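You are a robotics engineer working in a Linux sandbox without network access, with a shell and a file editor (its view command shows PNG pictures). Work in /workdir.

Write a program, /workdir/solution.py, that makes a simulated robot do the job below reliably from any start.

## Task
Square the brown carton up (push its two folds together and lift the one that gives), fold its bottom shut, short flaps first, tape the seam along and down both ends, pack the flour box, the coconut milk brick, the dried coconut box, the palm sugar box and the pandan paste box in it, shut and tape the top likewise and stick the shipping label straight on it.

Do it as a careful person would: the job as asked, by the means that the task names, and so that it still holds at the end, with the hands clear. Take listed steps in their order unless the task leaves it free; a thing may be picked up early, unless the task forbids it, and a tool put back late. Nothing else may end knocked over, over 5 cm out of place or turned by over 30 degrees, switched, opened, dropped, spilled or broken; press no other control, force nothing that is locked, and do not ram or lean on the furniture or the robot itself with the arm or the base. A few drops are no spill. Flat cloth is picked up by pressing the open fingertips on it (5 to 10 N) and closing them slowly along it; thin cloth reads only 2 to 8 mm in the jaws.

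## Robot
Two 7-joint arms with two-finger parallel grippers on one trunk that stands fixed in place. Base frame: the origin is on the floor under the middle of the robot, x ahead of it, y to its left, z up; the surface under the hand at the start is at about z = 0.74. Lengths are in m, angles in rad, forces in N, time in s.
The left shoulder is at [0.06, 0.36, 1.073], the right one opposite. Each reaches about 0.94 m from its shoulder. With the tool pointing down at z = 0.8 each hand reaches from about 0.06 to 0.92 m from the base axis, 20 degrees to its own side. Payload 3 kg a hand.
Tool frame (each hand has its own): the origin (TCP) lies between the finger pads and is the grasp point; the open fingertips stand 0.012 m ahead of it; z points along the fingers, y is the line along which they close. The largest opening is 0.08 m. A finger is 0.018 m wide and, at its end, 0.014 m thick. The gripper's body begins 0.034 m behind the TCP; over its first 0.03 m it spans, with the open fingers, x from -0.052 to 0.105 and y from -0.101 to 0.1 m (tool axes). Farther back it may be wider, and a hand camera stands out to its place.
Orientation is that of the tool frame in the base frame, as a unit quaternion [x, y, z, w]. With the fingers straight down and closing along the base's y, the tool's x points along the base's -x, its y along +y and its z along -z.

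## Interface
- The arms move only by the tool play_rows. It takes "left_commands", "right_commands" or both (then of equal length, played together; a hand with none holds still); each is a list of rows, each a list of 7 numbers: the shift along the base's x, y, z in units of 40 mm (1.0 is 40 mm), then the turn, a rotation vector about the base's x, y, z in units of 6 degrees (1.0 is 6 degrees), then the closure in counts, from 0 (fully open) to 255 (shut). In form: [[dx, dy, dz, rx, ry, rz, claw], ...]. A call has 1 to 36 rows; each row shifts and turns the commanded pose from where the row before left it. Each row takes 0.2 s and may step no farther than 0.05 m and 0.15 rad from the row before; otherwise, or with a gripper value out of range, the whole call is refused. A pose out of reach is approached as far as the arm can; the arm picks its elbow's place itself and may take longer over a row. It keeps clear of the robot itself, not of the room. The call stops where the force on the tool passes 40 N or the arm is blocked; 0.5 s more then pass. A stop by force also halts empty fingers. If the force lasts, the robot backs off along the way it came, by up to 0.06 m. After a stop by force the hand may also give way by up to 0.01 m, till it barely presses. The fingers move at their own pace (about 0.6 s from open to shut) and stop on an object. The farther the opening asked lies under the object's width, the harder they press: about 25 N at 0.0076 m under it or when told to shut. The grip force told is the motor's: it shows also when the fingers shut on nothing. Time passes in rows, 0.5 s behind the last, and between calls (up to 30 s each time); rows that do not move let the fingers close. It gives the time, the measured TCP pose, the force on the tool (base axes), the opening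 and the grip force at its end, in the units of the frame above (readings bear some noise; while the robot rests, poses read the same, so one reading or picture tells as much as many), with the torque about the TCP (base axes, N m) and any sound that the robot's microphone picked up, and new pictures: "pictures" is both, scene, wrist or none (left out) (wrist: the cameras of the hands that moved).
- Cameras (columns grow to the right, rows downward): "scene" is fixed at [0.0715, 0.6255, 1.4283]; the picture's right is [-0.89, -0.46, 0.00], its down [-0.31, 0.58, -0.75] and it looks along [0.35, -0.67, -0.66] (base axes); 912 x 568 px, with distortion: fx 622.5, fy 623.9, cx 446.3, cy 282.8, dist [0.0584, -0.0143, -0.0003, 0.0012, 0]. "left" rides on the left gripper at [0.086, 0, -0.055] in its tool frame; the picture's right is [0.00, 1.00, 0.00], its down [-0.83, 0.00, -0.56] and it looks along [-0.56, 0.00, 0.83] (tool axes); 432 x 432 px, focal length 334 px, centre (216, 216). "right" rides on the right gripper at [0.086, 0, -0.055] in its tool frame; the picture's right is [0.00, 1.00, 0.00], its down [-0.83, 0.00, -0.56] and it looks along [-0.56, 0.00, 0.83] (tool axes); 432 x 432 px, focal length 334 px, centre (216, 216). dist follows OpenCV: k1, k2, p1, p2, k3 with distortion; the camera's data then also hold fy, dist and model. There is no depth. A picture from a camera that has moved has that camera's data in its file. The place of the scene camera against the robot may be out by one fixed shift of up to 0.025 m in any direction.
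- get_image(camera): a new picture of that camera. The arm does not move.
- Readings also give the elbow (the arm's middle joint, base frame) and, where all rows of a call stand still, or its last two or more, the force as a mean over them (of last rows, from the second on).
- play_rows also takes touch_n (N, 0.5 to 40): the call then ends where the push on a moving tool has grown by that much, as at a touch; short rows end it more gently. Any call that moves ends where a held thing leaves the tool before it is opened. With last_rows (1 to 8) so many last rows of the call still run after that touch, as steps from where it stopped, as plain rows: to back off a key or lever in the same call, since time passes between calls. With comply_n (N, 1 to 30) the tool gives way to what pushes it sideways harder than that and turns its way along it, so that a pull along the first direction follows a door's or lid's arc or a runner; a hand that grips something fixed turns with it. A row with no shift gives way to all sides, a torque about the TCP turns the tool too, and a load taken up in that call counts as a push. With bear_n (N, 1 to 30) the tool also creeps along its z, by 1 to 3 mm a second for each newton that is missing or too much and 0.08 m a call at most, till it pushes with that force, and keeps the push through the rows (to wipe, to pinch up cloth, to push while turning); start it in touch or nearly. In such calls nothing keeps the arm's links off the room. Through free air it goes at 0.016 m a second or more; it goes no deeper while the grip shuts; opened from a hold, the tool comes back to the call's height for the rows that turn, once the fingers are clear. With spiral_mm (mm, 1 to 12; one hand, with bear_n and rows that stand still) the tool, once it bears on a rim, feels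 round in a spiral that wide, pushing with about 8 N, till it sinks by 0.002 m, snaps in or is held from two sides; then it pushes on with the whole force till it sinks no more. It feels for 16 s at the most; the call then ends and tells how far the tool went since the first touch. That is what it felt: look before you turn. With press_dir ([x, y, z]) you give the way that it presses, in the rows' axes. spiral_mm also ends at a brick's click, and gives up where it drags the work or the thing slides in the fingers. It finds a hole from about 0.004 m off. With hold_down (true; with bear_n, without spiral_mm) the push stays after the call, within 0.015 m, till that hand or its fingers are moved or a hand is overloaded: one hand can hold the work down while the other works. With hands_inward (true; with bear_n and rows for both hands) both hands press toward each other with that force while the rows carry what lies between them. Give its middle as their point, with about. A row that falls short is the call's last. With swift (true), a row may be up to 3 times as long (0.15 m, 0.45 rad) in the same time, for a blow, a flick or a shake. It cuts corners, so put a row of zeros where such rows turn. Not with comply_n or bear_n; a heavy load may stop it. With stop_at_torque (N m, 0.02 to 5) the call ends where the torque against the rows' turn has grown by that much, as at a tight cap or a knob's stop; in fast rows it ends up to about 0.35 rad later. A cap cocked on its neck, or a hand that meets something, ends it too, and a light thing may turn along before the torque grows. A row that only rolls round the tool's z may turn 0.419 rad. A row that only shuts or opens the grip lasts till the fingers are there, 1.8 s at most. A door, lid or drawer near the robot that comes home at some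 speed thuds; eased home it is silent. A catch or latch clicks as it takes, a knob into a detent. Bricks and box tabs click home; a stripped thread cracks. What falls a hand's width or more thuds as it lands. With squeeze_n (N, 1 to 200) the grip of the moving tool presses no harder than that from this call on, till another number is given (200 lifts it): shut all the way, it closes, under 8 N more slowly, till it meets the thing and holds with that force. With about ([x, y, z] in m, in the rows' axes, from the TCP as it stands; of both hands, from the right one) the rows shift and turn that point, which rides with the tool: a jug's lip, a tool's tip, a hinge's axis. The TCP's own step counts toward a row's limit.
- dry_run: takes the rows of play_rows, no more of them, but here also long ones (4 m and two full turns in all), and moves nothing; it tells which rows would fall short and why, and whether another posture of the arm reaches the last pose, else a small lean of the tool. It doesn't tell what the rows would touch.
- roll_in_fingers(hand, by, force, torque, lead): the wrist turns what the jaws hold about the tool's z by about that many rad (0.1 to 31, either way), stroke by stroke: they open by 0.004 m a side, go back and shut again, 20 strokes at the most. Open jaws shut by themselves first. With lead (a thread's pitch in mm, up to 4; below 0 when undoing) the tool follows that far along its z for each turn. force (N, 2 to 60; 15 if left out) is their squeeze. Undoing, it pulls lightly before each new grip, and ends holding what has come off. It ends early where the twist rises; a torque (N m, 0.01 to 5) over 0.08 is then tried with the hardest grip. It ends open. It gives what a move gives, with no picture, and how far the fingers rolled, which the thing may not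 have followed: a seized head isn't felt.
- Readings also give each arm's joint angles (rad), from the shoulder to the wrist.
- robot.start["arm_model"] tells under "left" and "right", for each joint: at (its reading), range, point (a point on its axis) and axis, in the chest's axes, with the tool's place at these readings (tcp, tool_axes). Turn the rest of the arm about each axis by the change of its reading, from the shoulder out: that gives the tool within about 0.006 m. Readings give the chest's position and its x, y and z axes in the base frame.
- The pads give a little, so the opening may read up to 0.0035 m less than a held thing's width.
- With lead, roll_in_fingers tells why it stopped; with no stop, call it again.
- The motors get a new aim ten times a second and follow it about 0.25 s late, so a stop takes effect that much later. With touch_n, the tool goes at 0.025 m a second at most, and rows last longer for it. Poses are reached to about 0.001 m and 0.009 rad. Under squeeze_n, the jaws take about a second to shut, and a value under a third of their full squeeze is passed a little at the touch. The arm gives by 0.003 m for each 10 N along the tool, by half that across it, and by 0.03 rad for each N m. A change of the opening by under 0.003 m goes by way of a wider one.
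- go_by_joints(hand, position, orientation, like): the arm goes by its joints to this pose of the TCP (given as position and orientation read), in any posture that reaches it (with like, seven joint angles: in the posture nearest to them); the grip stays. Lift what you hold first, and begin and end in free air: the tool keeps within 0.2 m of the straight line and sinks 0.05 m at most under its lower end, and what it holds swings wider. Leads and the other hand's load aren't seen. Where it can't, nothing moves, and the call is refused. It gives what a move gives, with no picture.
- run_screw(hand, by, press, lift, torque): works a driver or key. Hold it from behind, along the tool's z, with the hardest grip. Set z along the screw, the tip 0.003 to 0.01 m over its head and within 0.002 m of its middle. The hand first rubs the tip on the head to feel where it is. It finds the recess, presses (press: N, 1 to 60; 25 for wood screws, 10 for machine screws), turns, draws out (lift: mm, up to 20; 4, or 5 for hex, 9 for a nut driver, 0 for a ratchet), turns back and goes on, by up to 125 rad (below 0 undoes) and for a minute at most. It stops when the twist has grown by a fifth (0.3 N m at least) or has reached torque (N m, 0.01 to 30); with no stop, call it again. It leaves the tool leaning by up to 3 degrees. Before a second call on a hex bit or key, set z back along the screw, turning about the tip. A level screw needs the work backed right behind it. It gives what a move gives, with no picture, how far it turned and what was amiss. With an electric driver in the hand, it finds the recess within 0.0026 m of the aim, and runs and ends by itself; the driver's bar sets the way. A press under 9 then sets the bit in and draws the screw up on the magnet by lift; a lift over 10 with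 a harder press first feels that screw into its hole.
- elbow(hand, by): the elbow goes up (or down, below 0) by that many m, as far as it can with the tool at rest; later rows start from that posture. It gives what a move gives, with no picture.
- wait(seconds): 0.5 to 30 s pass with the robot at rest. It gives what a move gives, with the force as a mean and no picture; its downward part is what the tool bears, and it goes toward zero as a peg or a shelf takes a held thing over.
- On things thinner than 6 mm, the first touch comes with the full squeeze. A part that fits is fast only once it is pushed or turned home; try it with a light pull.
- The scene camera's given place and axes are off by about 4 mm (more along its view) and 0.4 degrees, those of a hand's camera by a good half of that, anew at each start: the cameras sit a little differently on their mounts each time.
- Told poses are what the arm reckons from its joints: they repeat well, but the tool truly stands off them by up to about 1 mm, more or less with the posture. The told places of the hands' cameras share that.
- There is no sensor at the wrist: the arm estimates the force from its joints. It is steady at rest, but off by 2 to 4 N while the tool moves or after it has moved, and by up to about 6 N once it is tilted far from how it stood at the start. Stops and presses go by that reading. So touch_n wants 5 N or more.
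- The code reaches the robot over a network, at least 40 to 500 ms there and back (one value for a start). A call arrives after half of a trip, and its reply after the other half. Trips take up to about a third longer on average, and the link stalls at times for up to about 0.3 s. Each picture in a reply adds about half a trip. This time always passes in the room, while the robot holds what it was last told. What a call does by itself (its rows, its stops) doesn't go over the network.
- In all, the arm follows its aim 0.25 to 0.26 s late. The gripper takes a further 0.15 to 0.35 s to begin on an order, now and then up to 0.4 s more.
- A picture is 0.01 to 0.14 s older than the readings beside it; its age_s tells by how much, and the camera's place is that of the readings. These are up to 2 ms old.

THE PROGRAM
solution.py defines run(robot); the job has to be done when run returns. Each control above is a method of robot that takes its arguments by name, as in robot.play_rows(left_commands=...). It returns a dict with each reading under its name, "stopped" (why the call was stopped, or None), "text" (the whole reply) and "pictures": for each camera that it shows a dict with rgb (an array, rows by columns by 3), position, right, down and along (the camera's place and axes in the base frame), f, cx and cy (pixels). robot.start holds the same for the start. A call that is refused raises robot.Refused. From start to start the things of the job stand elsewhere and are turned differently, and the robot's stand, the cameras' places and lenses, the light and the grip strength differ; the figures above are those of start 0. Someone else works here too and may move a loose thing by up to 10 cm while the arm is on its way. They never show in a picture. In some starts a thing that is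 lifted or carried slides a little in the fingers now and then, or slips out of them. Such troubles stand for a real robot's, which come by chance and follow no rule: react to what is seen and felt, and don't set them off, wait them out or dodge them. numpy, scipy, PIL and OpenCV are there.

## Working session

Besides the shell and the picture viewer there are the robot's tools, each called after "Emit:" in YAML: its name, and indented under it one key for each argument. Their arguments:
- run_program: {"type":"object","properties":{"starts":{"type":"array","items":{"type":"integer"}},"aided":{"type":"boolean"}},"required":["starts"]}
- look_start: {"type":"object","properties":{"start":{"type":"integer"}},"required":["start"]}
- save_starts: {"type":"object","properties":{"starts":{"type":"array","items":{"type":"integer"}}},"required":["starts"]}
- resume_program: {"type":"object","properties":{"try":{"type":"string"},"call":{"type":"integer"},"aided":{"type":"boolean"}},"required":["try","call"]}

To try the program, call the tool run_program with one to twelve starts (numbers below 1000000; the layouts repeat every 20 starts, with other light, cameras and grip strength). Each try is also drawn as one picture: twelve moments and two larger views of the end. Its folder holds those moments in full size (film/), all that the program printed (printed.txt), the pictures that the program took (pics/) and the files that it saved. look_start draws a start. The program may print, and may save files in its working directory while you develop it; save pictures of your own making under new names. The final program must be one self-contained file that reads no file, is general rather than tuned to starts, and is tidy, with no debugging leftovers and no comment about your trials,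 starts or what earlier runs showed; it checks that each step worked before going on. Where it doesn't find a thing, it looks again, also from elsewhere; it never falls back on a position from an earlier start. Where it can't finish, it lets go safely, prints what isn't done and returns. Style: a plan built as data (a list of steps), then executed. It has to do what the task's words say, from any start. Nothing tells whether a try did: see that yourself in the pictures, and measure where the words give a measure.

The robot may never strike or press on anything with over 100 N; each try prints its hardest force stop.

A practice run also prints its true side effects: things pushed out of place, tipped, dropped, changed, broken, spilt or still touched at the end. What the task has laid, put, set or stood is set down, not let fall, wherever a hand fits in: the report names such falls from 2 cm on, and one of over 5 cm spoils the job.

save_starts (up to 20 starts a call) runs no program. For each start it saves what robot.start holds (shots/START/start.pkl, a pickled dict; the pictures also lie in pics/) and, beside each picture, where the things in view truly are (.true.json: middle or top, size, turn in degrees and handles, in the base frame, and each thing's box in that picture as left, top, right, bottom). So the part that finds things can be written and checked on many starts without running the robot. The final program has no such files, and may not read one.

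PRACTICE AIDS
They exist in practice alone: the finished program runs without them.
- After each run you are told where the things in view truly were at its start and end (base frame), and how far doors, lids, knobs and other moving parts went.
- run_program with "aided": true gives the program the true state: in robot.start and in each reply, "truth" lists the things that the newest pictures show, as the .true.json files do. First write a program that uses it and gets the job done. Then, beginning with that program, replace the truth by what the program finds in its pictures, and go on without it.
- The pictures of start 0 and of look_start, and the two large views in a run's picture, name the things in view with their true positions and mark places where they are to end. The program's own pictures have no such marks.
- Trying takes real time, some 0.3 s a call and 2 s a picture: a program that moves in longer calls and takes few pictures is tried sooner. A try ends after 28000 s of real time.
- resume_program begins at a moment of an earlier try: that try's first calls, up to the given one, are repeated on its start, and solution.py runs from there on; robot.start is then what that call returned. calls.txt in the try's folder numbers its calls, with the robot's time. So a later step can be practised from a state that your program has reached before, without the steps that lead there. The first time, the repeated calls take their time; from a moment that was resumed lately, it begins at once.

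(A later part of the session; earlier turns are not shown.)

```bash
cd /workdir; cat src/tape.py
```

```text
TAIL = 0.057                                  # how far the roller runs down each end
RIPS = {'first end': 3, 'seam': 9, 'last end': 3}     # how often the tape is heard, at least, when it sticks
TAPING_YAW, TAPING_Y = -49, -0.12             # any farther left, the right wrist would meet the left shoulder
EMPTY_DRIFT = -0.004                          # the empty carton swings this far aside as the roller presses on its last end
GUN_GRIP = A([0.031, 0, 0.002])
TAKING_PITCH, CARRYING_PITCH = 20, 45         # the gun tips in the fingers until its handle rests against the hand
BUTT, HANGING = 0.042, 0.29                   # the grip at the handle's end: behind its middle, and from the gun's tip
GUN_WAY = A([0.58, -0.5, 1.2]), tool(heading(17) - UP, [0, -1, 0])


def gun_axes(tilt, travel):
    """The gun with its head down, leading the handle by tilt degrees."""
    x, y = travel * sd(tilt) - UP * cd(tilt), -travel * cd(tilt) - UP * sd(tilt)
    return np.column_stack([x, y, np.cross(x, y)])


def gun_grasp(pitch):
    return tool([sd(pitch), 0, -cd(pitch)], [-1, 0, 0])


def on_handle(place, pitch, up=0.):
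    G = turn(UP, place[3])
    pose = A([*place[:2], TABLE + GUN_LEVEL + up]) + G @ GUN_GRIP, G @ gun_grasp(pitch)
    return unfolded('right', *pose) if up else pose


def over_handle(place):
    """High over the handle, but no nearer to the shoulder than the arm can fold."""
    p, R = on_handle(place, 30, 0.28)
    return A([max(p[0], 0.53), min(p[1], -0.47), p[2]]), R


def at_butt(place, spot, turned, pitch, lean=0):
    """The hand at a spot given along, across and above a lying gun; turned by 180, its camera is toward the gun's head."""
    G = turn(UP, place[3])
    return A([*place[:2], TABLE]) + G @ spot, G @ turn([1, 0, 0], lean) @ turn([0, 1, 0], -pitch) @ turn(UP, turned) @ DOWN


class Taper(Folder):
    """Works the tape gun with the right hand."""

    gun_home = None                           # where the gun belongs while it is out

    def swing_for_gun(self, hold, nearest):
        """Sets the carton at the slant at which the right arm reaches both ends with the gun."""
        hand = np.vstack([hand_hull(on_handle(self.places['gun'], pitch), 0.06) for pitch in (0, TAKING_PITCH)])

        def merit(spots):
            return np.minimum(self.room_by_carton(hand, spots, TAPING_YAW), 0.012) - 0.2 * np.maximum(0, spots[:, 1] - TAPING_Y)

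        self.move_carton(TAPING_YAW, self.roll, hold, hold, nearest, merit)

    def find_fallen_gun(self):
        """Where the gun has come to lie, and how far it has rolled over."""
        shapes = {roll: rolled_gun_shape(roll) if roll else gun_shape() for roll in GUN_RESTS}
        x = self.front + 0.14

        def look(y, z, target):
            return self.look(right=view_pose([x, y, z], target))[0]

        def match(views, place, reach, step):
            return max(((*fit(views, shape, place, reach, 180, step), roll) for roll, shape in shapes.items()), key=lambda f: f[1])

        self.make_way_for('right')
        for ys in ((-0.55, -0.2), (-0.75, -0.4, 0)):
            place = max((match([look(y, 1.2, [x + 0.07, y, TABLE])], [x + 0.07, y, TABLE, 0], 0.26, 0.01) for y in ys), key=lambda f: f[1])[0]
            for _ in range(2):
                middle = place[:3] + heading(place[3]) * 0.04
                views = [look(middle[1] + aside, max(1.09, self.carton_top() + 0.14), middle) for aside in (-0.05, 0.05)]
                place, score, roll = match(views, place, 0.08, 0.007)
                note('   roll', roll, (T(self, 'red tape gun') or {}).get('tilt')); vouch(self, 'gun', place, score, 0.008)  #dev
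                if score > LEAST_SCORE['fallen gun'] and np.linalg.norm(place[:3] + heading(place[3]) * 0.04 - middle) < 0.04:
                    return place, roll
        raise Trouble('the fallen gun is not to be seen')

    def lay_gun_out(self, place, roll):
        """Lifts the gun by the end of its handle until it hangs, and lays it down in its place with the right side up."""
        slope, height = GUN_RESTS[roll]
        butt, home = A([-BUTT * cd(slope), 0, max(height - BUTT * sd(slope), 0.017)]), self.gun_home * [1, 1, 1, 0]
        flip, on_edge = 180 * (roll > 0), abs(roll) == 90

        def strain(way):
            pose = at_butt(place, butt, *way)
            twist = max(abs(wrap(yaw + way[0] - 35)) for yaw in (place[3], flip))
            room = self.room(hand_hull(pose, 0.05), self.blocks(['gun']))
            return 0.00002 * twist + 0.001 * max(0, twist - 140) - min(room, 0.005) + max(0, TIGHTEST - arm_span('right', *pose)) - 0.0001 * way[1]

        turned, pitch = min(itertools.product((0, 180), (15, 0)), key=strain)
        p, R = at_butt(place, butt, turned, pitch)
        note('   butt', roll, turned, pitch, f3(p * 1000))  #dev
        self.travel(claw(0.055), True, right=unfolded('right', p + UP * 0.17, R))
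        self.go('right', p + UP * 0.05, R, step=0.02)
        self.go('right', p, step=0.005, touch_n=8)
        self.grip('right', 255, squeeze_n=14)
        show(self, 'butt gripped')  #dev
        require(0.016 < self.width('right') < 0.036, 'the fingers have missed the handle')
        rise = [unfolded('right', A([min(p[0], self.front + reach), p[1], z]), R) for reach, z in ((1, 0.88), (0.3, 1.03), (0.25, 1.16))]
        self.path(right=rise, step=0.012, roughly=True)
        show(self, 'hanging'); self.view('right'); note('     ', T(self, 'red tape gun'))  #dev
        tip, turned = HANGING - BUTT - 0.02, turned + flip
        above, Ra = at_butt(home, [tip, 0.03 * on_edge, HANGING + 0.03], turned, 40)
        midway = turn(UP, (wrist_yaw(R) + wrist_yaw(Ra)) / 2) @ DOWN
        short = A([self.front + 0.25, above[1], 1.16])
        self.path(right=[(None, midway), (short, Ra), ([*short[:2], above[2]], Ra), (above, Ra)], step=0.02, spin=0.08, hold=2, roughly=True)
        show(self, 'above'); self.view('right'); note('     ', T(self, 'red tape gun'))  #dev
        self.by('right', -UP * 0.06, step=0.002, touch_n=5)
        length, low = self.pos('right')[2] - TABLE + 0.002, 0.062 if on_edge else GUN_LEVEL + 0.002
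        show(self, f'stood {length*1000:.0f}')  #dev
        arc = [at_butt(home, [tip - length * cd(a), 0.03 * on_edge, max(length * sd(a) + GUN_LEVEL * cd(a) ** 2, low)], turned, 10 + a / 3, on_edge * max(0, 40 - a))
               for a in range(85, -1, -5)]
        self.path(right=[unfolded('right', *pose) for pose in arc], step=0.012, hold=1, roughly=True)
        show(self, 'laid')  #dev
        self.grip('right', claw(0.06))
        self.by('right', UP * 0.06 - self.R['right'][:, 2] * 0.06, step=0.02, squeeze_n=200, roughly=True)

    def fetch_gun(self):
        """After the gun has left the fingers: sees to it that it lies near its place, the way it should."""
        for _ in range(4):
            place, roll = self.find_fallen_gun()
            if roll == 0 and np.linalg.norm(place[:2] - self.gun_home[:2]) < 0.08 and abs(wrap(place[3] - 5)) < 35:
                self.places['gun'] = place
                return
            self.lay_gun_out(place, roll)
            self.untwist('right')
        raise Trouble('the gun does not come to lie as it should')

    def take_gun(self):
        def close_view(place):
            p, R = on_handle(place, 0, 0.15)
            return 'right', (p + heading(place[3]) * 0.015, R)

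        if self.gun_home is not None:
            self.fetch_gun()
        place = self.find('gun', close_view)
        self.path(right=[(*on_handle(place, TAKING_PITCH, 0.09), claw(0.055)), on_handle(place, TAKING_PITCH, 0.03)])
        require(not self.go('right', *on_handle(place, TAKING_PITCH), step=0.005, touch_n=15), 'something is in the way of the handle')
        self.grip('right', 255, squeeze_n=14)
        show(self, 'gun gripped')  #dev
        require(0.016 < self.width('right') < 0.027, 'the fingers have missed the handle')
        self.held, self.holder = 'gun', 'right'
        if self.gun_home is None:
            self.gun_home = place
        self.go('right', *on_handle(place + [*heading(place[3]) * 0.01, 0], TAKING_PITCH, 0.095), step=0.008, hold=2, roughly=True)
        self.grip('right', 255, squeeze_n=200)
        self.path(right=[on_handle(place, TAKING_PITCH, 0.15), over_handle(place), GUN_WAY], step=0.03)
        require(0.016 < self.width('right') < 0.027, 'the gun is not in the fingers')

    def put_gun_back(self):
        if self.gun_home is None:
            return
        if self.held != 'gun':
            self.take_gun()
        home = self.gun_home
        self.path(right=[over_handle(home), on_handle(home, TAKING_PITCH, 0.15), on_handle(home, TAKING_PITCH, 0.1)], step=0.03, roughly=True)
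        self.go('right', *on_handle(home, TAKING_PITCH, 0.075), step=0.008, roughly=True)
        self.go('right', *on_handle(home, TAKING_PITCH, 0.001), step=0.005, squeeze_n=14, touch_n=15)
        show(self, 'gun down')  #dev
        self.held, self.gun_home, self.places['gun'] = None, None, home
        self.grip('right', claw(0.05))
        self.path(right=[unfolded('right', self.p['right'] + UP * 0.06, self.R['right']), on_handle(home, 0, 0.15)], step=0.02, squeeze_n=200, roughly=True)

    def press_down(self, p, R, least, most):
        """The left hand presses the carton down, its fingertips as near to p as a force between these two brings them."""
        p, free = p - R[:, 2] * TIP, self.force('left')[2]
        self.go('left', p + UP * 0.002, R, step=0.008, hold=2)
        for _ in range(5):
            force = self.force('left')[2] - free
            deeper = np.clip(self.pos('left')[2] - p[2] + 0.0008, (least - force) * 0.0004, (most - force) * 0.0004)
            if deeper < 0.0008:
                break
            self.by('left', -UP * min(deeper, 0.005), step=0.002, hold=2)
        show(self, f'held {force:.0f}', ['left'])  #dev
        require(force > least / 2, 'the carton is not under the left hand')

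    def roller_offset(self, w):
        """How far along w the left camera sees the roller from where it would be if the gun lay as usual in the fingers."""
        roller = self.pos('right') + self.rot('right') @ gun_grasp(CARRYING_PITCH).T @ (ROLLER - GUN_GRIP)
        offsets = np.arange(-0.04, 0.04, 0.001)
        scores = likeness([self.view('left')], roller_shape(), A([*roller, bearing(w) - 90]), np.outer(offsets, w), [0], 1)[0]
        vouch_gun(self, GUN_GRIP, gun_grasp(45)); note('   roller', round(offsets[scores.argmax()] * 1000), round(scores.max(), 2))  #dev
        require(scores.max() > LEAST_SCORE['roller'], 'the roller is not to be seen')
        return offsets[scores.argmax()]

    def run_tape(self):
        """Runs the tape up one end, along the seam and down the other end, and cuts it."""
        c, u, w = self.carton()
        top, t = c + UP * (RIM + BOARD), -u
        end, ride, lift = LENGTH / 2 + BOARD + ROLLER_RADIUS, ROLLER_RADIUS - 0.002, [0.]
        rips, pitch = dict.fromkeys(RIPS, 0), CARRYING_PITCH

        def pose(along, up, tilt, aside=0.):
            G = gun_axes(tilt, t)
            return top + t * along + UP * up + w * aside + G @ (GUN_GRIP - ROLLER), G @ gun_grasp(pitch)

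        def roll(*spots, stretch=None, step=0.005):
            """Moves the roller through these spots; the sound of the tape tells how much of a stretch has stuck."""
            self.sounds = ''
            self.path(right=[pose(*spot) for spot in spots], step=step, spin=0.05, hold=3)
            if stretch:
                rips[stretch] += self.sounds.count('rip')
            _heard[0] = ''; show(self, spots[-1]); note('         ', f3([(self.force('right') - free) @ v for v in (t, w, UP)], 1), 'shift', f3([0, lift[0] * 1000], 1), f"w{self.width('right')*1000:.1f}"); fl(self)  #dev

        def bear(along, tilt, newtons, tries=1):
            """Rolls on along the seam and corrects the height by the force."""
            for _ in range(tries):
                roll((along, ride + lift[0], tilt), stretch='seam')
                missing = newtons - self.force('right')[2] + free[2]
                if abs(missing) < 1.5:
                    return
                lift[0] -= np.clip(missing * 0.0004, -0.003, 0.003)
                require(lift[0] > -0.016, 'the roller does not meet the carton')

        def wall(side, tilt, heights, stretch, aside=0.):
            """Rolls over an end wall, and over it again, harder and then to either side, where the tape has not stuck."""
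            for squeeze, shift in ((0.011, 0), (0.014, 0), (0.014, -0.009), (0.015, 0.009)):
                afresh = [(side * end, heights[-1], tilt, aside), (side * end, heights[0], tilt, aside + shift)] if shift else []
                roll(*afresh, *((side * (end - squeeze), up, tilt, aside + shift) for up in heights), stretch=stretch, step=0.004)
                if rips[stretch] >= RIPS[stretch]:
                    break
            return squeeze, aside + shift

        straddling, steadying = tool(-UP, t), tool(-heading(80) * sd(35) - UP * cd(35), heading(80))
        away = A([c[0] + 0.05, c[1] + 0.42, 1.08]), steadying, 255
        self.path(right=[pose(-end - 0.03, 0.03, 45)], left=[(top + t * 0.08 + UP * 0.2, straddling, 0)], hold=2)
        pitch += math.degrees(self.roller_offset(w) / (ROLLER - GUN_GRIP)[0])
        self.go('left', top + t * 0.08 + UP * 0.1, squeeze_n=200, hold=2)
        self.press_down(top + t * 0.08, straddling, 18, 28)
        for steep in (53, 49, 45):
            if self.reaches(right=[pose(-end - 0.015, 0, steep), pose(-end - 0.01, -TAIL, steep), pose(-end + 0.014, -0.007, steep)]):
                break
        self.path(right=[pose(-end - 0.015, 0, steep), pose(-end - 0.01, -TAIL, steep)], step=0.02, hold=3)
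        free = self.force('right')
        wall(-1, steep, (-TAIL, -0.007, -TAIL, -0.012), 'first end')
        require(rips['first end'] > 0, 'the tape does not catch')
        roll((-end - 0.002, -0.004, steep), (-end - 0.002, 0.012, 30), (-end + 0.008, 0.018, 18), (-0.112, 0.018, 10), step=0.004)
        bear(-0.11, 10, 9, 4)
        bear(-0.05, 10, 9)
        self.flaps[self.roll > 0] = [90, 90]
        self.path(left=[(self.p['left'] + UP * 0.1, None), away], step=0.03)
        course = [(-0.11, 10), (-0.05, 10), (0, -5), (0.06, -15), (0.09, -20), (0.113, -25)]
        for along, tilt in course[2:]:
            bear(along, tilt, 9)
        if rips['seam'] < RIPS['seam']:
            for along, tilt in course[::-1] + course:
                bear(along, tilt, 11)
        for steep in (-73, -69, -65, -61):
            corner = (0.117, 0.018, -28), (end, 0.016, -50), (end + 0.008, 0.006, steep)
            if self.reaches(right=[pose(*spot) for spot in (*corner, (end + 0.008, -0.014, steep), (end - 0.012, -TAIL, steep))]):
                break
        roll(*corner)
        spot = top + w * 0.045 - t * 0.055
        self.go('left', spot + UP * 0.05 + w * 0.02, hold=2)
        self.press_down(spot, steadying, 17, 22)
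        drift = 0 if self.packed else EMPTY_DRIFT
        roll((end + 0.008, -0.014, steep, drift))
        for squeeze in (0.011, 0.013, 0.015):
            if not rips['last end']:
                roll((end - squeeze, -0.014, steep, drift), stretch='last end', step=0.004)
        squeeze, drift = wall(1, steep, (-0.014, -TAIL), 'last end', drift)
        for tilt in (-54, -47, -41, -36, -31):
            roll((end - squeeze + 0.005, -TAIL, tilt, drift))
            if 'snap' in self.sounds:
                break
        self.path(right=[pose(end + 0.04, -TAIL, tilt), pose(end + 0.03, 0.04, tilt)], step=0.015, roughly=True)
        note('   unrolled', rips); show(self, 'off')  #dev
        self.path(left=[(spot + UP * 0.06 + w * 0.02, None), away], step=0.03)
        self.path(right=[pose(0, 0.05, 0), GUN_WAY])
        show(self, 'way')  #dev

    def taped(self):
        """Looks whether tape lies along the seam and down both ends: it is warmer in colour than the card, or it shines."""
        views = self.measure_carton()
        c, u, w = self.carton()
        top = c + UP * (RIM + BOARD)

        def contrast(view, points):
            on, beside = (A([view.read(view.colours[colour], np.outer(aside, w), A(points)) for colour in ('warmth', 'light')])
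                          for aside in ((-0.008, 0, 0.008), (-0.05, -0.04, 0.04, 0.05)))
            return np.max(on.mean(1) - np.median(beside, axis=1), axis=0)

        ends = [contrast(view, [top + s * u * (LENGTH / 2 + BOARD) - UP * down for down in (0.012, 0.03, 0.046)]) for view, (_, s) in zip(views, SIDES)]
        seam = np.max([contrast(view, [top + u * along for along in np.linspace(-0.105, 0.105, 11)]) for view in views], axis=0)
        note('   taped', f3(ends[0] * 100), '|', f3(seam * 100), '|', f3(ends[1] * 100))  #dev
        return np.min(ends) > 0.15 and np.sum(seam < 0.15) < 2

    def tape(self):
        if self.held:
            self.put_gun_back()
        self.untwist('right')
        if not (self.troubled and self.flaps[self.roll > 0][1] == 90 and self.taped()):
            self.measure_carton()
            self.take_gun()
            self.run_tape()
            self.put_gun_back()
        require(self.taped(), 'the tape has not stuck all along')
```

```bash
cd /workdir; grep -n -i -B12 -A6 "held thing left" runs/081_start124/printed.txt | cut -c1-220 | head -60; grep -n -i -B12 -A6 "held thing left" runs/081_start131/printed.txt | cut -c1-220 | head -50
```

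```text
1:tape the bottom: stopped in row 14 (right hand): the held thing left the tool
2-tape the bottom: the fallen gun is not to be seen
3-tape the bottom: the fallen gun is not to be seen
4-tape the bottom: the fallen gun is not to be seen
5-tape the bottom: the fallen gun is not to be seen
6-tape the bottom: the fallen gun is not to be seen
7-tape the bottom: the fallen gun is not to be seen
1:tape the top: stopped in row 8 (right hand): the held thing left the tool
```

View /workdir/runs/081_start124/film.png

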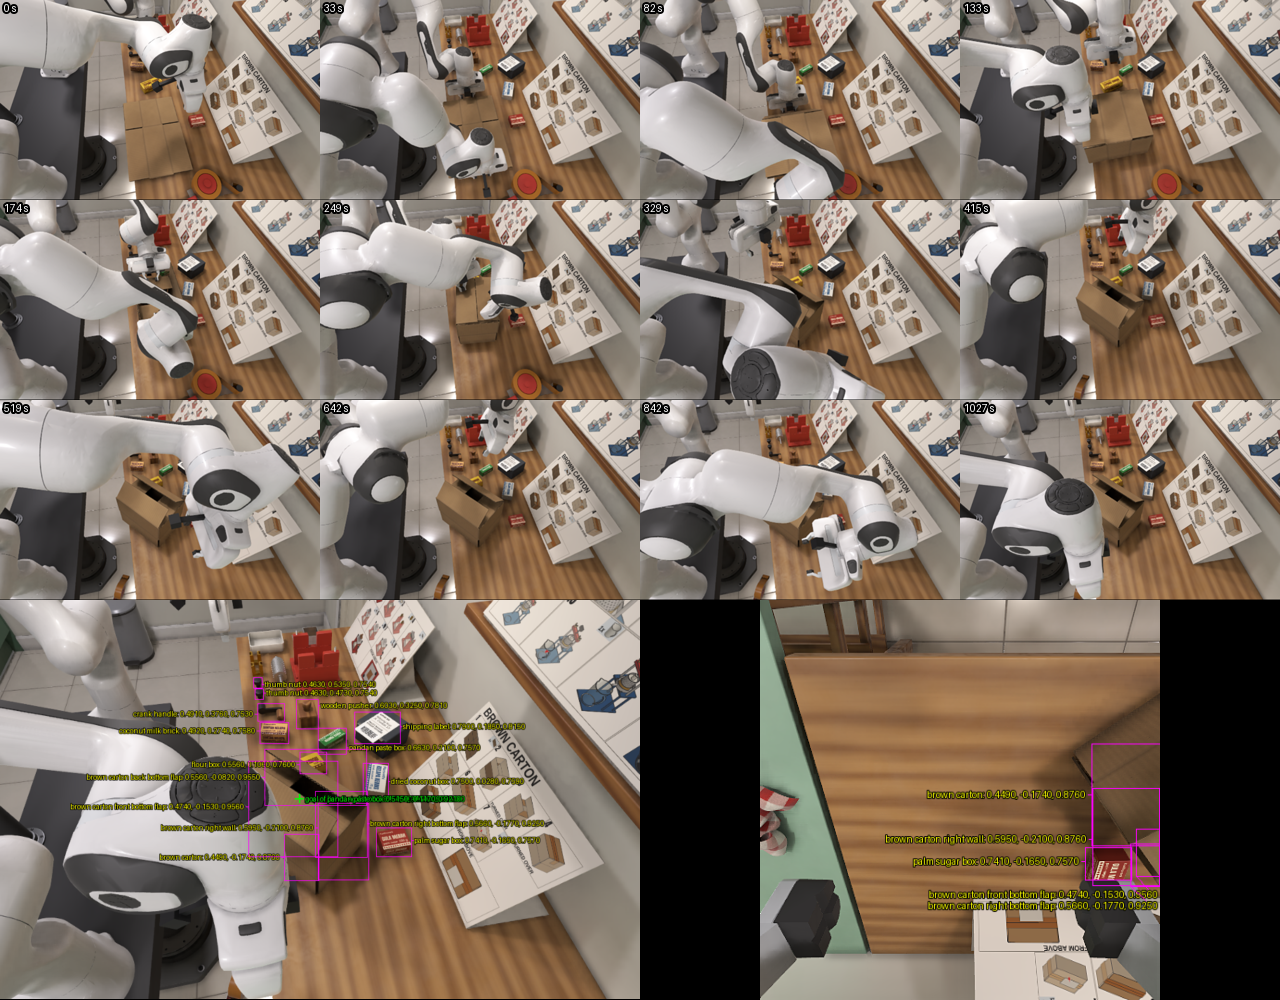

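```bash
cd /workdir; ls runs/081_start124/; cat tb | head -20; f=$(ls runs/081_start124/*.txt | grep -v -e printed -e calls | head -1); echo $f; grep -n -i -B10 -A8 "held thing left" $f | cut -c1-220 | head -50;  f=$(ls runs/081_start131/*.txt | grep -v -e printed -e calls | head -1); grep -n -i -B8 -A16 "held thing left" $f | cut -c1-220 | head -50
```

```text
calls.txt
film
film.png
log.txt
pics
printed.txt
s001_00l.pkl
s002_00r.pkl
s003_00l.pkl
s004_00r.pkl
s005_01l.pkl
s006_01r.pkl
s007_01r.pkl
s008_02r.pkl
s009_03l.pkl
s010_03r.pkl
s011_04l.pkl
s012_04r.pkl
s013_04l.pkl
s014_04r.pkl
s015_05l.pkl
s016_05r.pkl
s017_07l.pkl
s018_07r.pkl
s019_07r.pkl
s020_07l.pkl
s021_07r.pkl
s022_07r.pkl
s023_07r.pkl
s024_07r.pkl
s025_07r.pkl
s026_07r.pkl
s027_07r.pkl
s028_07r.pkl
s029_07r.pkl
s030_07r.pkl
s031_07r.pkl
s032_07r.pkl
s033_07r.pkl
s034_07r.pkl
s035_07l.pkl
s036_07r.pkl
s037_07r.pkl
s038_07r.pkl
s039_07r.pkl
s040_07r.pkl
s041_07r.pkl
s042_07r.pkl
s043_07r.pkl
s044_07r.pkl
s045_07r.pkl
s046_07r.pkl
s047_07r.pkl
s048_07r.pkl
s049_07r.pkl
s050_07l.pkl
s051_07r.pkl
s052_07r.pkl
s053_07r.pkl
s054_07r.pkl
s055_07r.pkl
s056_07r.pkl
s057_07r.pkl
s058_07r.pkl
s059_07r.pkl
s060_07r.pkl
s061_07r.pkl
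s062_07r.pkl
s063_07r.pkl
s064_07r.pkl
s065_07l.pkl
s066_07r.pkl
s067_07r.pkl
s068_07r.pkl
s069_07r.pkl
s070_07r.pkl
s071_07r.pkl
s072_07r.pkl
s073_07r.pkl
s074_07r.pkl
s075_07r.pkl
s076_07r.pkl
s077_07r.pkl
s078_07r.pkl
s079_07r.pkl
s080_07l.pkl
s081_07r.pkl
s082_07r.pkl
s083_07r.pkl
s084_07r.pkl
s085_07r.pkl
s086_07r.pkl
s087_07r.pkl
s088_07r.pkl
s089_07r.pkl
s090_07r.pkl
s091_07r.pkl
s092_07r.pkl
s093_07r.pkl
s094_07r.pkl
s095_07l.pkl
s096_07r.pkl
s097_07r.pkl
s098_07r.pkl
s099_07r.pkl
s100_07r.pkl
s101_07r.pkl
s102_07r.pkl
s103_07r.pkl
s104_07r.pkl
s105_07r.pkl
s106_07r.pkl
s107_07r.pkl
s108_07r.pkl
s109_07r.pkl
solution.py
state00.pk
state01.pk
state02.pk
state03.pk
state04.pk
state05.pk
state06.pk
state07.pk
#!/usr/bin/env python3
import sys,re,glob
L=open('/workdir/solution.py').read().split('\n')
for d in sorted(glob.glob(f'/workdir/runs/{sys.argv[1]}*'),key=lambda d:int(d.split('start')[1])):
    if len(sys.argv)>2 and d.split('start')[1] not in sys.argv[2:]: continue
    G=open(d+'/log.txt').read().split('\n'); st=''; print('==',d.split('_')[1])
    for i,l in enumerate(G):
        m=re.match(r'(\d+) ',l)
        if m: st=m.group(1)
        if l.startswith('TROUBLE'):
            fs=[f for f in re.findall(r"'(\w+:\d+)'",l) if f.split(':')[0] not in ('path','go','by','both','require','travel','look','pack','tape')][-2:]
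            why=l.split('] ',1)[1]; why=re.sub(r'the force on the tool passed its limit at| \(the readings.*|stopped in |the ','',why)[:60]
            if G[i-1].startswith('SHORT'): why=re.sub(r'.*\(row (\d+): ','r\\1 ',G[i-1])[:75].replace('the ','')
            print(' ',st,','.join(fs),why,re.sub(r'\s*\[trouble\]','',G[i+1]))
runs/081_start124/log.txt
46-   spot 514 -120 room 32/85
47-   spins (-25, -25)
48-  [clamp -4.3] #74 |L 564 18 889 F 2 9 2 w30 |R 526 -256 891 F -0 -12 0 w30
49-  [turned] #76 |L 423 -15 914 F -5 5 2 w30 j6:0.01 |R 606 -222 916 F 6 -5 0 w31
50-  [down] #77 |L 423 -15 889 F -3 5 2 w30 j6:0.01 |R 606 -222 892 F 6 -4 1 w31
51-7 tape the bottom #79 t=280 real=256
52-   eased left
53-   carton 0.32 @ 515 -119 -49 err -0.1 -1.0 0.1 z 136 up -1.00 res 1 rW=90 bB=49 lB=87 rB=87 fB=48 (s18)
54-   gun 1.31 @ 559 -514 13 err -4.3 0.1 0.7 z 29 (s19)
55-  [gun gripped] #91 |L 425 -17 1141 F 2 0 -0 w80 |R 588 -507 771 F -0 -1 -1 w22
56:STOPPED stopped in row 14 (right hand): the held thing left the tool; the commanded pose is now the measured one
57:TROUBLE ['tape:1457', 'take_gun:1310', 'path:170'] stopped in row 14 (right hand): the held thing left the tool; the commanded pose is now the measured one
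58-  [trouble] #94 |L 425 -17 1141 F 1 -1 1 w80 |R 584 -503 1120 F 0 -2 -0 w0 thud thud
59-   carton 0.31 @ 515 -118 -50 err -0.4 -0.6 -0.1 z 136 up -1.00 res 1 rW=90 bB=49 lB=87 rB=87 fB=48 (s21)
60-   roll 180 None
61-   gun 0.46 @ 327 -327 -88  (s25)
62-   roll 180 None
63-   gun 0.51 @ 264 -256 -182  (s27)
64-   roll 180 None
65-   gun 0.53 @ 388 -242 -127  (s32)
230-   spins (-25, -25)
231-  [clamp -7.8] #374 |L 482 38 822 F 1 18 0 w30 |R 469 -238 821 F -4 -17 -1 w30
232-  [turned] #376 |L 390 -15 834 F -7 14 -2 w30 |R 570 -225 836 F 8 -14 -5 w30
233-  [down] #377 |L 390 -15 823 F -10 13 8 w30 |R 570 -225 825 F 9 -13 2 w30
234-22 tape the top #379 t=1018 real=1074
235-   carton 0.33 @ 482 -120 -49 err 1.6 -0.9 0.5 z 52 up 1.00 res 1 rW=90 bT=48 lT=87 rT=87 fT=48 (s57)
236-   gun 1.41 @ 402 -543 9 err -1.5 0.0 0.6 z 29 (s58)
237-  [gun gripped] #389 |L 392 -16 1141 F 1 2 -1 w80 |R 433 -539 771 F -1 -0 0 w22
238:STOPPED stopped in row 8 (right hand): the held thing left the tool; the commanded pose is now the measured one
239:TROUBLE ['tape:1458', 'run_tape:1389', 'path:170'] stopped in row 8 (right hand): the held thing left the tool; the commanded pose is now the measured one
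240-  [trouble] #393 |L 408 -34 1104 F 0 1 -1 w80 |R 630 -450 1119 F 0 -0 0 w0 thud
241-   carton 0.33 @ 482 -120 -49 err 1.6 -0.9 0.5 z 52 up 1.00 res 1 rW=90 bT=48 lT=87 rT=87 fT=48 (s60)
242-   roll 180 None
243-   gun 0.56 @ 281 -173 -87  (s64)
244-   roll 180 None
245-   gun 0.60 @ 196 -114 -92  (s66)
246-   roll -90 90
247-   gun 0.85 @ 719 -744 110 err -2.2 1.5 0.5 z 49 (s71)
248-   butt -90 0 0 732 -781 757
249-  [butt gripped] #433 |L 401 330 1081 F 2 1 0 w80 |R 731 -780 755 F -2 -1 1 w34
250-  [hanging] #435 |L 401 330 1081 F 1 2 -2 w80 |R 553 -781 1157 F -1 -1 -5 w34
251-      {'name': 'red tape gun', 'centre': [0.544, -0.754, 1.026], 'size': [0.307, 0.125, 0.058], 'yaw': 109.0, 'tilt': 90, 'foot_top_z': [0.86, 1.191], 'handles': [[0.548, -0.767, 1.12]]}
252-  [above] #438 |L 401 330 1081 F 1 1 1 w80 |R 629 -512 1057 F 0 1 -4 w34
253-      {'name': 'red tape gun', 'centre': [0.659, -0.513, 0.921], 'size': [0.307, 0.125, 0.058], 'yaw': -1.0, 'tilt': 90, 'foot_top_z': [0.755, 1.087], 'handles': [[0.644, -0.512, 1.015]]}
254-  [stood 261] #440 |L 401 330 1081 F 1 1 1 w80 |R 629 -512 999 F -1 1 -1 w34
255-  [laid] #441 |L 401 330 1081 F 2 1 -0 w80 |R 367 -513 800 F -2 -1 -1 w34
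```

```bash
cd /workdir; cat src/core.py
```

```text
import contextlib
import itertools
import math
import re

import cv2
import numpy as np
from scipy.spatial.transform import Rotation as Rot

cv2.setNumThreads(1)
A = np.array
UP = A([0., 0., 1.])
HANDS = ('left', 'right')
DOWN = A([[-1., 0., 0.], [0., 1., 0.], [0., 0., -1.]])
TIP = 0.012                                   # fingertips ahead of the TCP
CAM_AT = A([0.086, 0., -0.055])               # hand camera in the tool frame
CAM_AXES = np.column_stack([[0, 1, 0], [-0.828, 0, -0.5607], [-0.5607, 0, 0.828]])


class Trouble(Exception):
    """A step did not work out."""


class Slipped(Trouble):
    """A held thing left the fingers."""


def require(condition, complaint):
    if not condition:
        raise Trouble(complaint)


def sd(deg):
    return np.sin(np.radians(deg))


def cd(deg):
    return np.cos(np.radians(deg))


def unit(v):
    v = A(v, float)
    return v / np.linalg.norm(v)


def turn(axis, deg):
    return Rot.from_rotvec(unit(axis) * math.radians(deg)).as_matrix()


def heading(deg):
    return A([cd(deg), sd(deg), 0.])


def bearing(v):
    return math.degrees(math.atan2(v[1], v[0]))


def wrap(deg, period=360.):
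    return (deg + period / 2) % period - period / 2


def angle_between(R0, R1):
    return math.degrees(Rot.from_matrix(R1 @ R0.T).magnitude())


def tool(z, camera):
    """Tool orientation with the fingers along z and the camera on the given side."""
    z = unit(z)
    x = unit(A(camera, float) - z * (A(camera, float) @ z))
    return np.column_stack([x, np.cross(z, x), z])


def view_pose(eye, target, right=(0, 1, 0)):
    """Tool pose that puts the hand's camera at eye, looking at target."""
    along = unit(A(target) - A(eye))
    r = unit(A(right, float) - along * (A(right, float) @ along))
    R = Rot.from_matrix(np.column_stack([r, np.cross(along, r), along]) @ CAM_AXES.T).as_matrix()
    return A(eye) - R @ CAM_AT, R


def claw(opening):
    return int(round(np.clip(255 * (1 - opening / 0.08), 0, 255)))


class Arms:
    """Moves to absolute poses on top of play_rows; keeps the commanded pose of each hand."""

    def __init__(self, robot):
        self.robot = robot
        self.last = robot.start
        self.sounds = ''
        self.p, self.R, self.c = {}, {}, {}
        for h in HANDS:
            self.sync(h)
            self.c[h] = 255 if self.last[h + '_finger_force'] > 3 else claw(self.width(h))

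    def call(self, control, **arguments):
        watchdog()  #dev
        reply = getattr(self.robot, control)(**arguments)
        self.last = {**self.last, **reply}
        self.sounds += ' '.join(line for line in reply['text'].split('\n') if line.startswith('heard'))
        return reply

    def pos(self, h):
        return A(self.last[h + '_position'], float)

    def rot(self, h):
        return Rot.from_quat(self.last[h + '_orientation']).as_matrix()

    def force(self, h):
        return A(self.last[h + '_ft_force'], float)

    def width(self, h):
        return self.last[h + '_gripper_width']

    def joints(self, h):
        return A(self.last[h + '_joint angles'], float)

    def sync(self, h):
        self.p[h], self.R[h] = self.pos(h), self.rot(h)

    def _interpolate(self, paths, step, spin):
        """Poses and closures row by row; a waypoint is (position, orientation[, closure]), None for no change."""
        now = {h: (self.p[h], self.R[h], self.c[h]) for h in paths}
        rows = []
        for k in range(max(map(len, paths.values()))):
            legs, n = {}, 1
            for h, path in paths.items():
                p0, R0, c0 = now[h]
                w = path[min(k, len(path) - 1)]
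                p = p0 if w[0] is None else A(w[0], float)
                R = R0 if w[1] is None else w[1]
                c = w[2] if len(w) > 2 else c0
                rv = Rot.from_matrix(R @ R0.T).as_rotvec()
                n = max(n, math.ceil(np.linalg.norm(p - p0) / step - 1e-6), math.ceil(np.linalg.norm(rv) / spin - 1e-6))
                legs[h], now[h] = (p0, p - p0, R0, rv, c), (p, R, c)
            for i in range(1, n + 1):
                rows.append({h: (p0 + d * i / n, Rot.from_rotvec(rv * i / n).as_matrix() @ R0, c)
                             for h, (p0, d, R0, rv, c) in legs.items()})
        return rows

    def _commands(self, rows):
        out = {}
        for h in rows[0]:
            p0, R0, out[h + '_commands'] = self.p[h], self.R[h], []
            for row in rows:
                p, R, c = row[h]
                rv = Rot.from_matrix(R @ R0.T).as_rotvec()
                out[h + '_commands'].append([*map(float, (p - p0) / 0.04), *map(float, np.degrees(rv) / 6), int(c)])
                p0, R0 = p, R
        return out

    def path(self, left=None, right=None, step=0.04, spin=0.12, hold=0, roughly=False, **options):
        """Follows the waypoints. True if a touch that was asked for ended the move; any other stop is trouble."""
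        rows = self._interpolate({h: v for h, v in (('left', left), ('right', right)) if v is not None}, step, spin)
        rows, goal, setbacks = rows + rows[-1:] * hold, rows[-1], 0
        while rows:
            reply = self.call('play_rows', **self._commands(rows[:36]), **options)
            why, short = reply['stopped'], dict(re.findall(r'(left|right) hand out of reach\D*(\d+)', reply['text']))
            played = min([36, len(rows), *map(int, short.values())])
            for h, pose in rows[played - 1].items():
                self.p[h], self.R[h], self.c[h] = pose
            if why:
                note('STOPPED', why)  #dev
                touched, slipped = 'as was asked' in why, 'left the tool' in why
                for h in rows[0] if touched or slipped else HANDS:
                    self.sync(h)
                if touched:
                    return True
                raise (Slipped if slipped else Trouble)(why)
            rows, setbacks = rows[played:], setbacks + bool(short)
            for h in short:
                note('SHORT', len(rows), [l[:160] for l in reply['text'].split('\n') if 'short' in l])  #dev
                self.sync(h)
                there = np.linalg.norm(self.p[h] - goal[h][0]) < 0.009 and angle_between(self.R[h], goal[h][1]) < 1.6
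                if there or setbacks > 2 or not rows:
                    require(there or roughly, f'the {h} hand cannot get there')
                    rows = [{k: pose for k, pose in row.items() if k != h} for row in rows if len(row) > 1]
            if short and rows:                        # a row that falls short ends the call; the way goes on from a later one
                rows = rows[min(2, len(rows) - 1):]
                rows = self._interpolate({h: [pose] for h, pose in rows[0].items()}, step, spin) + rows[1:]
        return False

    def go(self, h, p=None, R=None, c=None, **kw):
        return self.path(**{h: [(p, R) if c is None else (p, R, c)]}, **kw)

    def by(self, h, d, **kw):
        return self.go(h, self.p[h] + A(d), **kw)

    def grip(self, h, c, **kw):
        return self.go(h, None, None, c, **kw)

    def jump(self, h, p, R, like):
        """Goes by the joints, to the posture nearest to the given one."""
        self.call('go_by_joints', hand=h, position=[*map(float, p)], orientation=[*map(float, Rot.from_matrix(R).as_quat())], like=list(like))
        self.sync(h)

    def reaches(self, **paths):
        return 'fall short' not in self.call('dry_run', **self._commands(self._interpolate(paths, 4, 4)))['text']

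    def raise_elbow(self, h):
        self.call('elbow', hand=h, by=0.2)

    def wait(self, seconds):
        self.call('wait', seconds=seconds)

    def picture(self, camera):
        return self.call('get_image', camera=camera)['pictures'][camera]
```

```bash
cd /workdir; ./tb 081; for s in 121 139; do sed -n 1,32p runs/081_start$s/log.txt | cut -c1-200; done; grep -n "def left_stop" -A12 src/carton.py;  grep -n "def vee" -A10 src/carton.py
```

```text
== start121
  1 push_folds_together:1005 row 12 (left hand):  40 N  #19 |L 381 37 754 F 3 2 1 w46 |R 450 -274 899 F 2 -1 -1 w46
  2 set_square:1030 row 5 (right hand):  43 N  #35 |L 387 17 754 F 1 4 0 w46 |R 455 -315 912 F 1 -2 6 w35
== start124
  7 take_gun:1310 row 14 (right hand): held thing left tool; commanded pose is  #94 |L 425 -17 1141 F 1 -1 1 w80 |R 584 -503 1120 F 0 -2 -0 w0 thud thud
  7 fetch_gun:1284,find_fallen_gun:1239 fallen gun is not to be seen  #134 |L 400 331 1081 F 0 -3 1 w80 |R 536 -237 1026 F 1 0 1 w80
  7 fetch_gun:1284,find_fallen_gun:1239 fallen gun is not to be seen  #174 |L 400 330 1081 F 2 0 2 w80 |R 529 -257 1026 F 1 0 -0 w80
  7 fetch_gun:1284,find_fallen_gun:1239 fallen gun is not to be seen  #214 |L 400 331 1081 F 3 0 1 w80 |R 538 -249 1024 F 1 -1 0 w80
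  7 fetch_gun:1284,find_fallen_gun:1239 fallen gun is not to be seen  #254 |L 401 330 1079 F 2 -3 2 w80 |R 538 -251 1025 F 1 0 2 w80
  7 fetch_gun:1284,find_fallen_gun:1239 fallen gun is not to be seen  #294 |L 400 331 1081 F 1 -2 1 w80 |R 536 -248 1024 F 1 0 1 w80
  7 fetch_gun:1284,find_fallen_gun:1239 fallen gun is not to be seen  #334 |L 400 329 1079 F 2 -2 1 w80 |R 528 -228 1027 F 0 -0 0 w80
== start125
== start127
  13 take_box:1641 row 8 (left hand): held thing left tool; commanded pose is n  #209 |L 470 167 818 F 1 -0 -0 w17 |R 418 -420 1079 F -2 -1 -2 w80
== start128
== start129
  13 take_box:1640,close_on:1552 something is in way of flour box  #199 |L 496 231 803 F 1 -0 -1 w68 j3:0.01 |R 422 -418 1080 F -1 -1 0 w79
== start131
  22 run_tape:1389 row 8 (right hand): held thing left tool; commanded pose is   #393 |L 408 -34 1104 F 0 1 -1 w80 |R 630 -450 1119 F 0 -0 0 w0 thud
== start133
== start135
== start136
== start137
== start139
  1 push_folds_together:1005 row 11 (left hand):  40 N  #19 |L 414 2 753 F -0 0 -2 w46 |R 479 -304 902 F 2 -1 -1 w46
  2 set_square:1030 row 5 (right hand):  40 N  #35 |L 418 -19 755 F -0 -0 -1 w46 |R 489 -350 911 F 1 -5 5 w31
  16 take_box:1640,close_on:1555 fingers have missed palm sugar box  #306 |L 402 329 1079 F -1 -0 -1 w80 |R 636 -224 768 F 1 0 1 w0
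0 find everything #0 t=0 real=0
   carton 0.45 @ 393 -31 -77 err -0.1 -3.3 -0.4  bW=178 lW=2 rW=2 (s2)
front 0.253 back 0.687
   wooden pu 0.87 @ 453 424 -91 err 0.1 -0.7 -0.8 z 41 (s2)
   flour box 1.02 @ 439 187 24 err -1.4 -1.4 -0.5 z 20 (s4)
   coconut m 1.21 @ 408 325 54 err -0.2 -2.3 0.3 z 18 (s4)
   dried coc 1.15 @ 618 -27 -64 err 0.9 -1.6 -0.3 z 19 (s4)
   palm suga 0.89 @ 626 -251 1 err 1.8 -4.5 -0.2 z 17 (s4)
   pandan pa 0.98 @ 576 154 -13 err -0.2 -1.2 0.3 z 17 (s4)
   gun 1.46 @ 367 -420 11 err -1.4 -0.8 -0.5 z 29 (s4)
   label 1.40 @ 619 293 16 err -0.6 -2.3 -0.3 z 75 (s4)
1 push the folds together #6 t=8 real=19
   carton 0.36 @ 395 -27 -78 err 2.5 0.7 -0.6  bW=178 lW=2 rW=2 (s6)
  [beside] #11 |L 366 104 754 F 1 3 0 w46 |R 461 -324 758 F -0 -0 3 w46
STOPPED stopped in row 9 (right hand): the force on the tool changed by as much as was asked; the commanded pose now lies on the row's line, as far along as the tool got
  [touch] #12 |L 365 106 754 F 1 3 -0 w46 |R 458 -313 756 F 1 -3 -1 w46
  [given] #16 |L 364 114 754 F -5 25 3 w46 |R 456 -303 767 F 6 -28 2 w46
  [risen] #17 |L 374 70 763 F 1 3 -1 w46 |R 430 -182 899 F -0 -4 3 w46
STOPPED stopped in row 12 (left hand): the force on the tool passed its limit at 40 N (the readings are from after the stop); the commanded pose is now the measured one
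TROUBLE ['push_folds_together:1005', 'both:928', 'path:170'] stopped in row 12 (left hand): the force on the tool passed its limit at 40 N (the readings are from after the stop); the commanded pose is
  [trouble] #19 |L 381 37 754 F 3 2 1 w46 |R 450 -274 899 F 2 -1 -1 w46
   shear 62 0.14 0.13 0.10 0.13 0.09 0.11 0.08 0.17 0.14 0.10 0.09 0.09
   carton 0.17 @ 412 -115 -78  bW=116 lW=64 rW=64 (s8)
   shear 66 0.14 0.14 0.20 0.16 0.21 0.21 0.21 0.13 0.20 0.16 0.20 0.24 0.16 0.16 0.12 0.19 0.38 0.15 0.15 0.16 0.13 0.15 0.14
   carton 0.38 @ 414 -122 -79  bW=116 lW=64 rW=64 (s9)
2 set the carton square #32 t=98 real=100
STOPPED stopped in row 5 (right hand): the force on the tool passed its limit at 43 N (the readings are from after the stop); the commanded pose is now the measured one
TROUBLE ['set_square:1030', 'go:185', 'path:170'] stopped in row 5 (right hand): the force on the tool passed its limit at 43 N (the readings are from after the stop); the commanded pose is now the me
  [trouble] #35 |L 387 17 754 F 1 4 0 w46 |R 455 -315 912 F 1 -2 6 w35
   shear 55 0.13 0.13 0.11 0.12 0.12 0.15 0.18 0.13 0.12 0.13 0.10 0.07
   carton 0.18 @ 412 -109 -77  bW=123 lW=57 rW=57 (s11)
   shear 58 0.23 0.21 0.19 0.18 0.20 0.21 0.19 0.15 0.26 0.40 0.22 0.12 0.18 0.14 0.05 0.06 0.13 0.14
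0 find everything #0 t=0 real=0
   carton 0.38 @ 429 -70 -78 err 0.5 -1.4 0.2  bW=178 lW=2 (s2)
front 0.251 back 0.685
   wooden pu 0.72 @ 452 377 -92 err -1.4 1.6 -1.7 z 41 (s2)
   flour box 1.06 @ 383 118 -13 err 0.6 -1.6 0.3 z 20 (s4)
   coconut m 1.06 @ 341 301 82 err -2.7 -0.2 0.4 z 18 (s4)
   dried coc 1.03 @ 613 44 -83 err -5.2 -0.2 -0.8 z 19 (s4)
   palm suga 0.77 @ 631 -223 91 err -8.2 0.1 -1.5 z 17 (s4)
   pandan pa 0.79 @ 468 244 -64 err -2.0 0.1 0.4 z 17 (s4)
   gun 1.55 @ 404 -453 10 err -0.2 0.2 0.8 z 29 (s4)
   label 1.69 @ 572 263 -14 err -3.0 -0.8 -0.3 z 75 (s4)
1 push the folds together #6 t=8 real=17
   carton 0.52 @ 428 -68 -78 err -0.3 1.0 -0.0  bW=178 lW=2 rW=2 (s6)
  [beside] #11 |L 400 64 754 F -0 -2 -1 w46 |R 491 -365 756 F 2 1 0 w46
STOPPED stopped in row 8 (right hand): the force on the tool changed by as much as was asked; the commanded pose now lies on the row's line, as far along as the tool got
  [touch] #12 |L 400 66 754 F -2 1 -2 w46 |R 489 -354 756 F 3 -0 -1 w46
  [given] #16 |L 398 75 753 F -8 25 6 w46 |R 486 -343 769 F 8 -30 2 w46
  [risen] #17 |L 408 30 762 F -2 2 -1 w46 |R 461 -224 898 F 2 -4 2 w46
STOPPED stopped in row 11 (left hand): the force on the tool passed its limit at 40 N (the readings are from after the stop); the commanded pose is now the measured one
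TROUBLE ['push_folds_together:1005', 'both:928', 'path:170'] stopped in row 11 (left hand): the force on the tool passed its limit at 40 N (the readings are from after the stop); the commanded pose is
  [trouble] #19 |L 414 2 753 F -0 0 -2 w46 |R 479 -304 902 F 2 -1 -1 w46
   shear 62 0.10 0.10 0.11 0.09 0.08 0.10 0.11 0.18 0.14 0.10 0.10 0.06
   carton 0.18 @ 440 -152 -78 err -3.9 1.9 -0.1 !!  bW=116 lW=64 rW=64 (s8)
   shear 66 0.16 0.18 0.15 0.21 0.21 0.20 0.22 0.17 0.21 0.19 0.19 0.20 0.18 0.19 0.19 0.26 0.33 0.16 0.16 0.15 0.16 0.15 0.17
   carton 0.33 @ 446 -159 -78 err 1.9 -5.1 -0.2 !!  bW=116 lW=64 (s9)
2 set the carton square #32 t=94 real=96
STOPPED stopped in row 5 (right hand): the force on the tool passed its limit at 40 N (the readings are from after the stop); the commanded pose is now the measured one
TROUBLE ['set_square:1030', 'go:185', 'path:170'] stopped in row 5 (right hand): the force on the tool passed its limit at 40 N (the readings are from after the stop); the commanded pose is now the me
  [trouble] #35 |L 418 -19 755 F -0 -0 -1 w46 |R 489 -350 911 F 1 -5 5 w31
   shear 62 0.09 0.08 0.10 0.08 0.10 0.08 0.14 0.15 0.10 0.09 0.07 0.05
   carton 0.15 @ 442 -153 -78 err -2.2 -5.5 0.0 !!  bW=121 lW=59 rW=59 (s11)
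   shear 58 0.16 0.21 0.16 0.13 0.14 0.17 0.19 0.12 0.19 0.34 0.25 0.14 0.15 0.16 0.18 0.12 0.11 0.10
12:def left_stop(c, u, a):
13-    """The left hand as a stop behind the lower left fold, while the end walls stand at a degrees."""
14-    lean, high = np.interp(a, [85, 106], [8, 17]), np.interp(a, [80, 106], [0, 0.011])
15-    R, heel = tool(u * sd(lean) - UP * cd(lean), -u), A([-0.009, 0, TIP])
16-    body = [R @ ([-0.052, 0, z] - heel) for z in (-0.05, -0.088)]
17-    along = min(0, *((q[2] + high) * cd(a) / sd(a) - q @ u for q in body))
18-    return c + u * (along - LENGTH / 2 - 0.004) + UP * (high + 0.004) - R @ heel, R
19-
20-
21-def vee(c, u, a, out=0., lift=0., gap=0.034):
22-    """The right hand with the upper right fold between its fingertips."""
23-    slope, mid = max(a / 2, 40), u * cd(a / 2) + UP * sd(a / 2)
24-    wall, axis = u * cd(a) + UP * sd(a), u * cd(slope) + UP * sd(slope)
21:def vee(c, u, a, out=0., lift=0., gap=0.034):
22-    """The right hand with the upper right fold between its fingertips."""
23-    slope, mid = max(a / 2, 40), u * cd(a / 2) + UP * sd(a / 2)
24-    wall, axis = u * cd(a) + UP * sd(a), u * cd(slope) + UP * sd(slope)
25-    fold = c + u * LENGTH / 2 + UP * BOARD + wall * WIDTH + mid * BOARD / sd(a / 2)
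26-    tips = fold - (u * cd(a - slope) + wall * cd(slope)) * gap / 2 / sd(a)
27-    return tips + axis * (TIP + out) + UP * lift, tool(-axis, np.cross(u, UP)), claw(gap)
28-
29-
30-def clamp(centre, yaw, roll, spin, grip, gap, lean=45):
31-    """Both hands against the end walls; grip: the spot on them, toward the top and toward the wall that was uppermost."""
```

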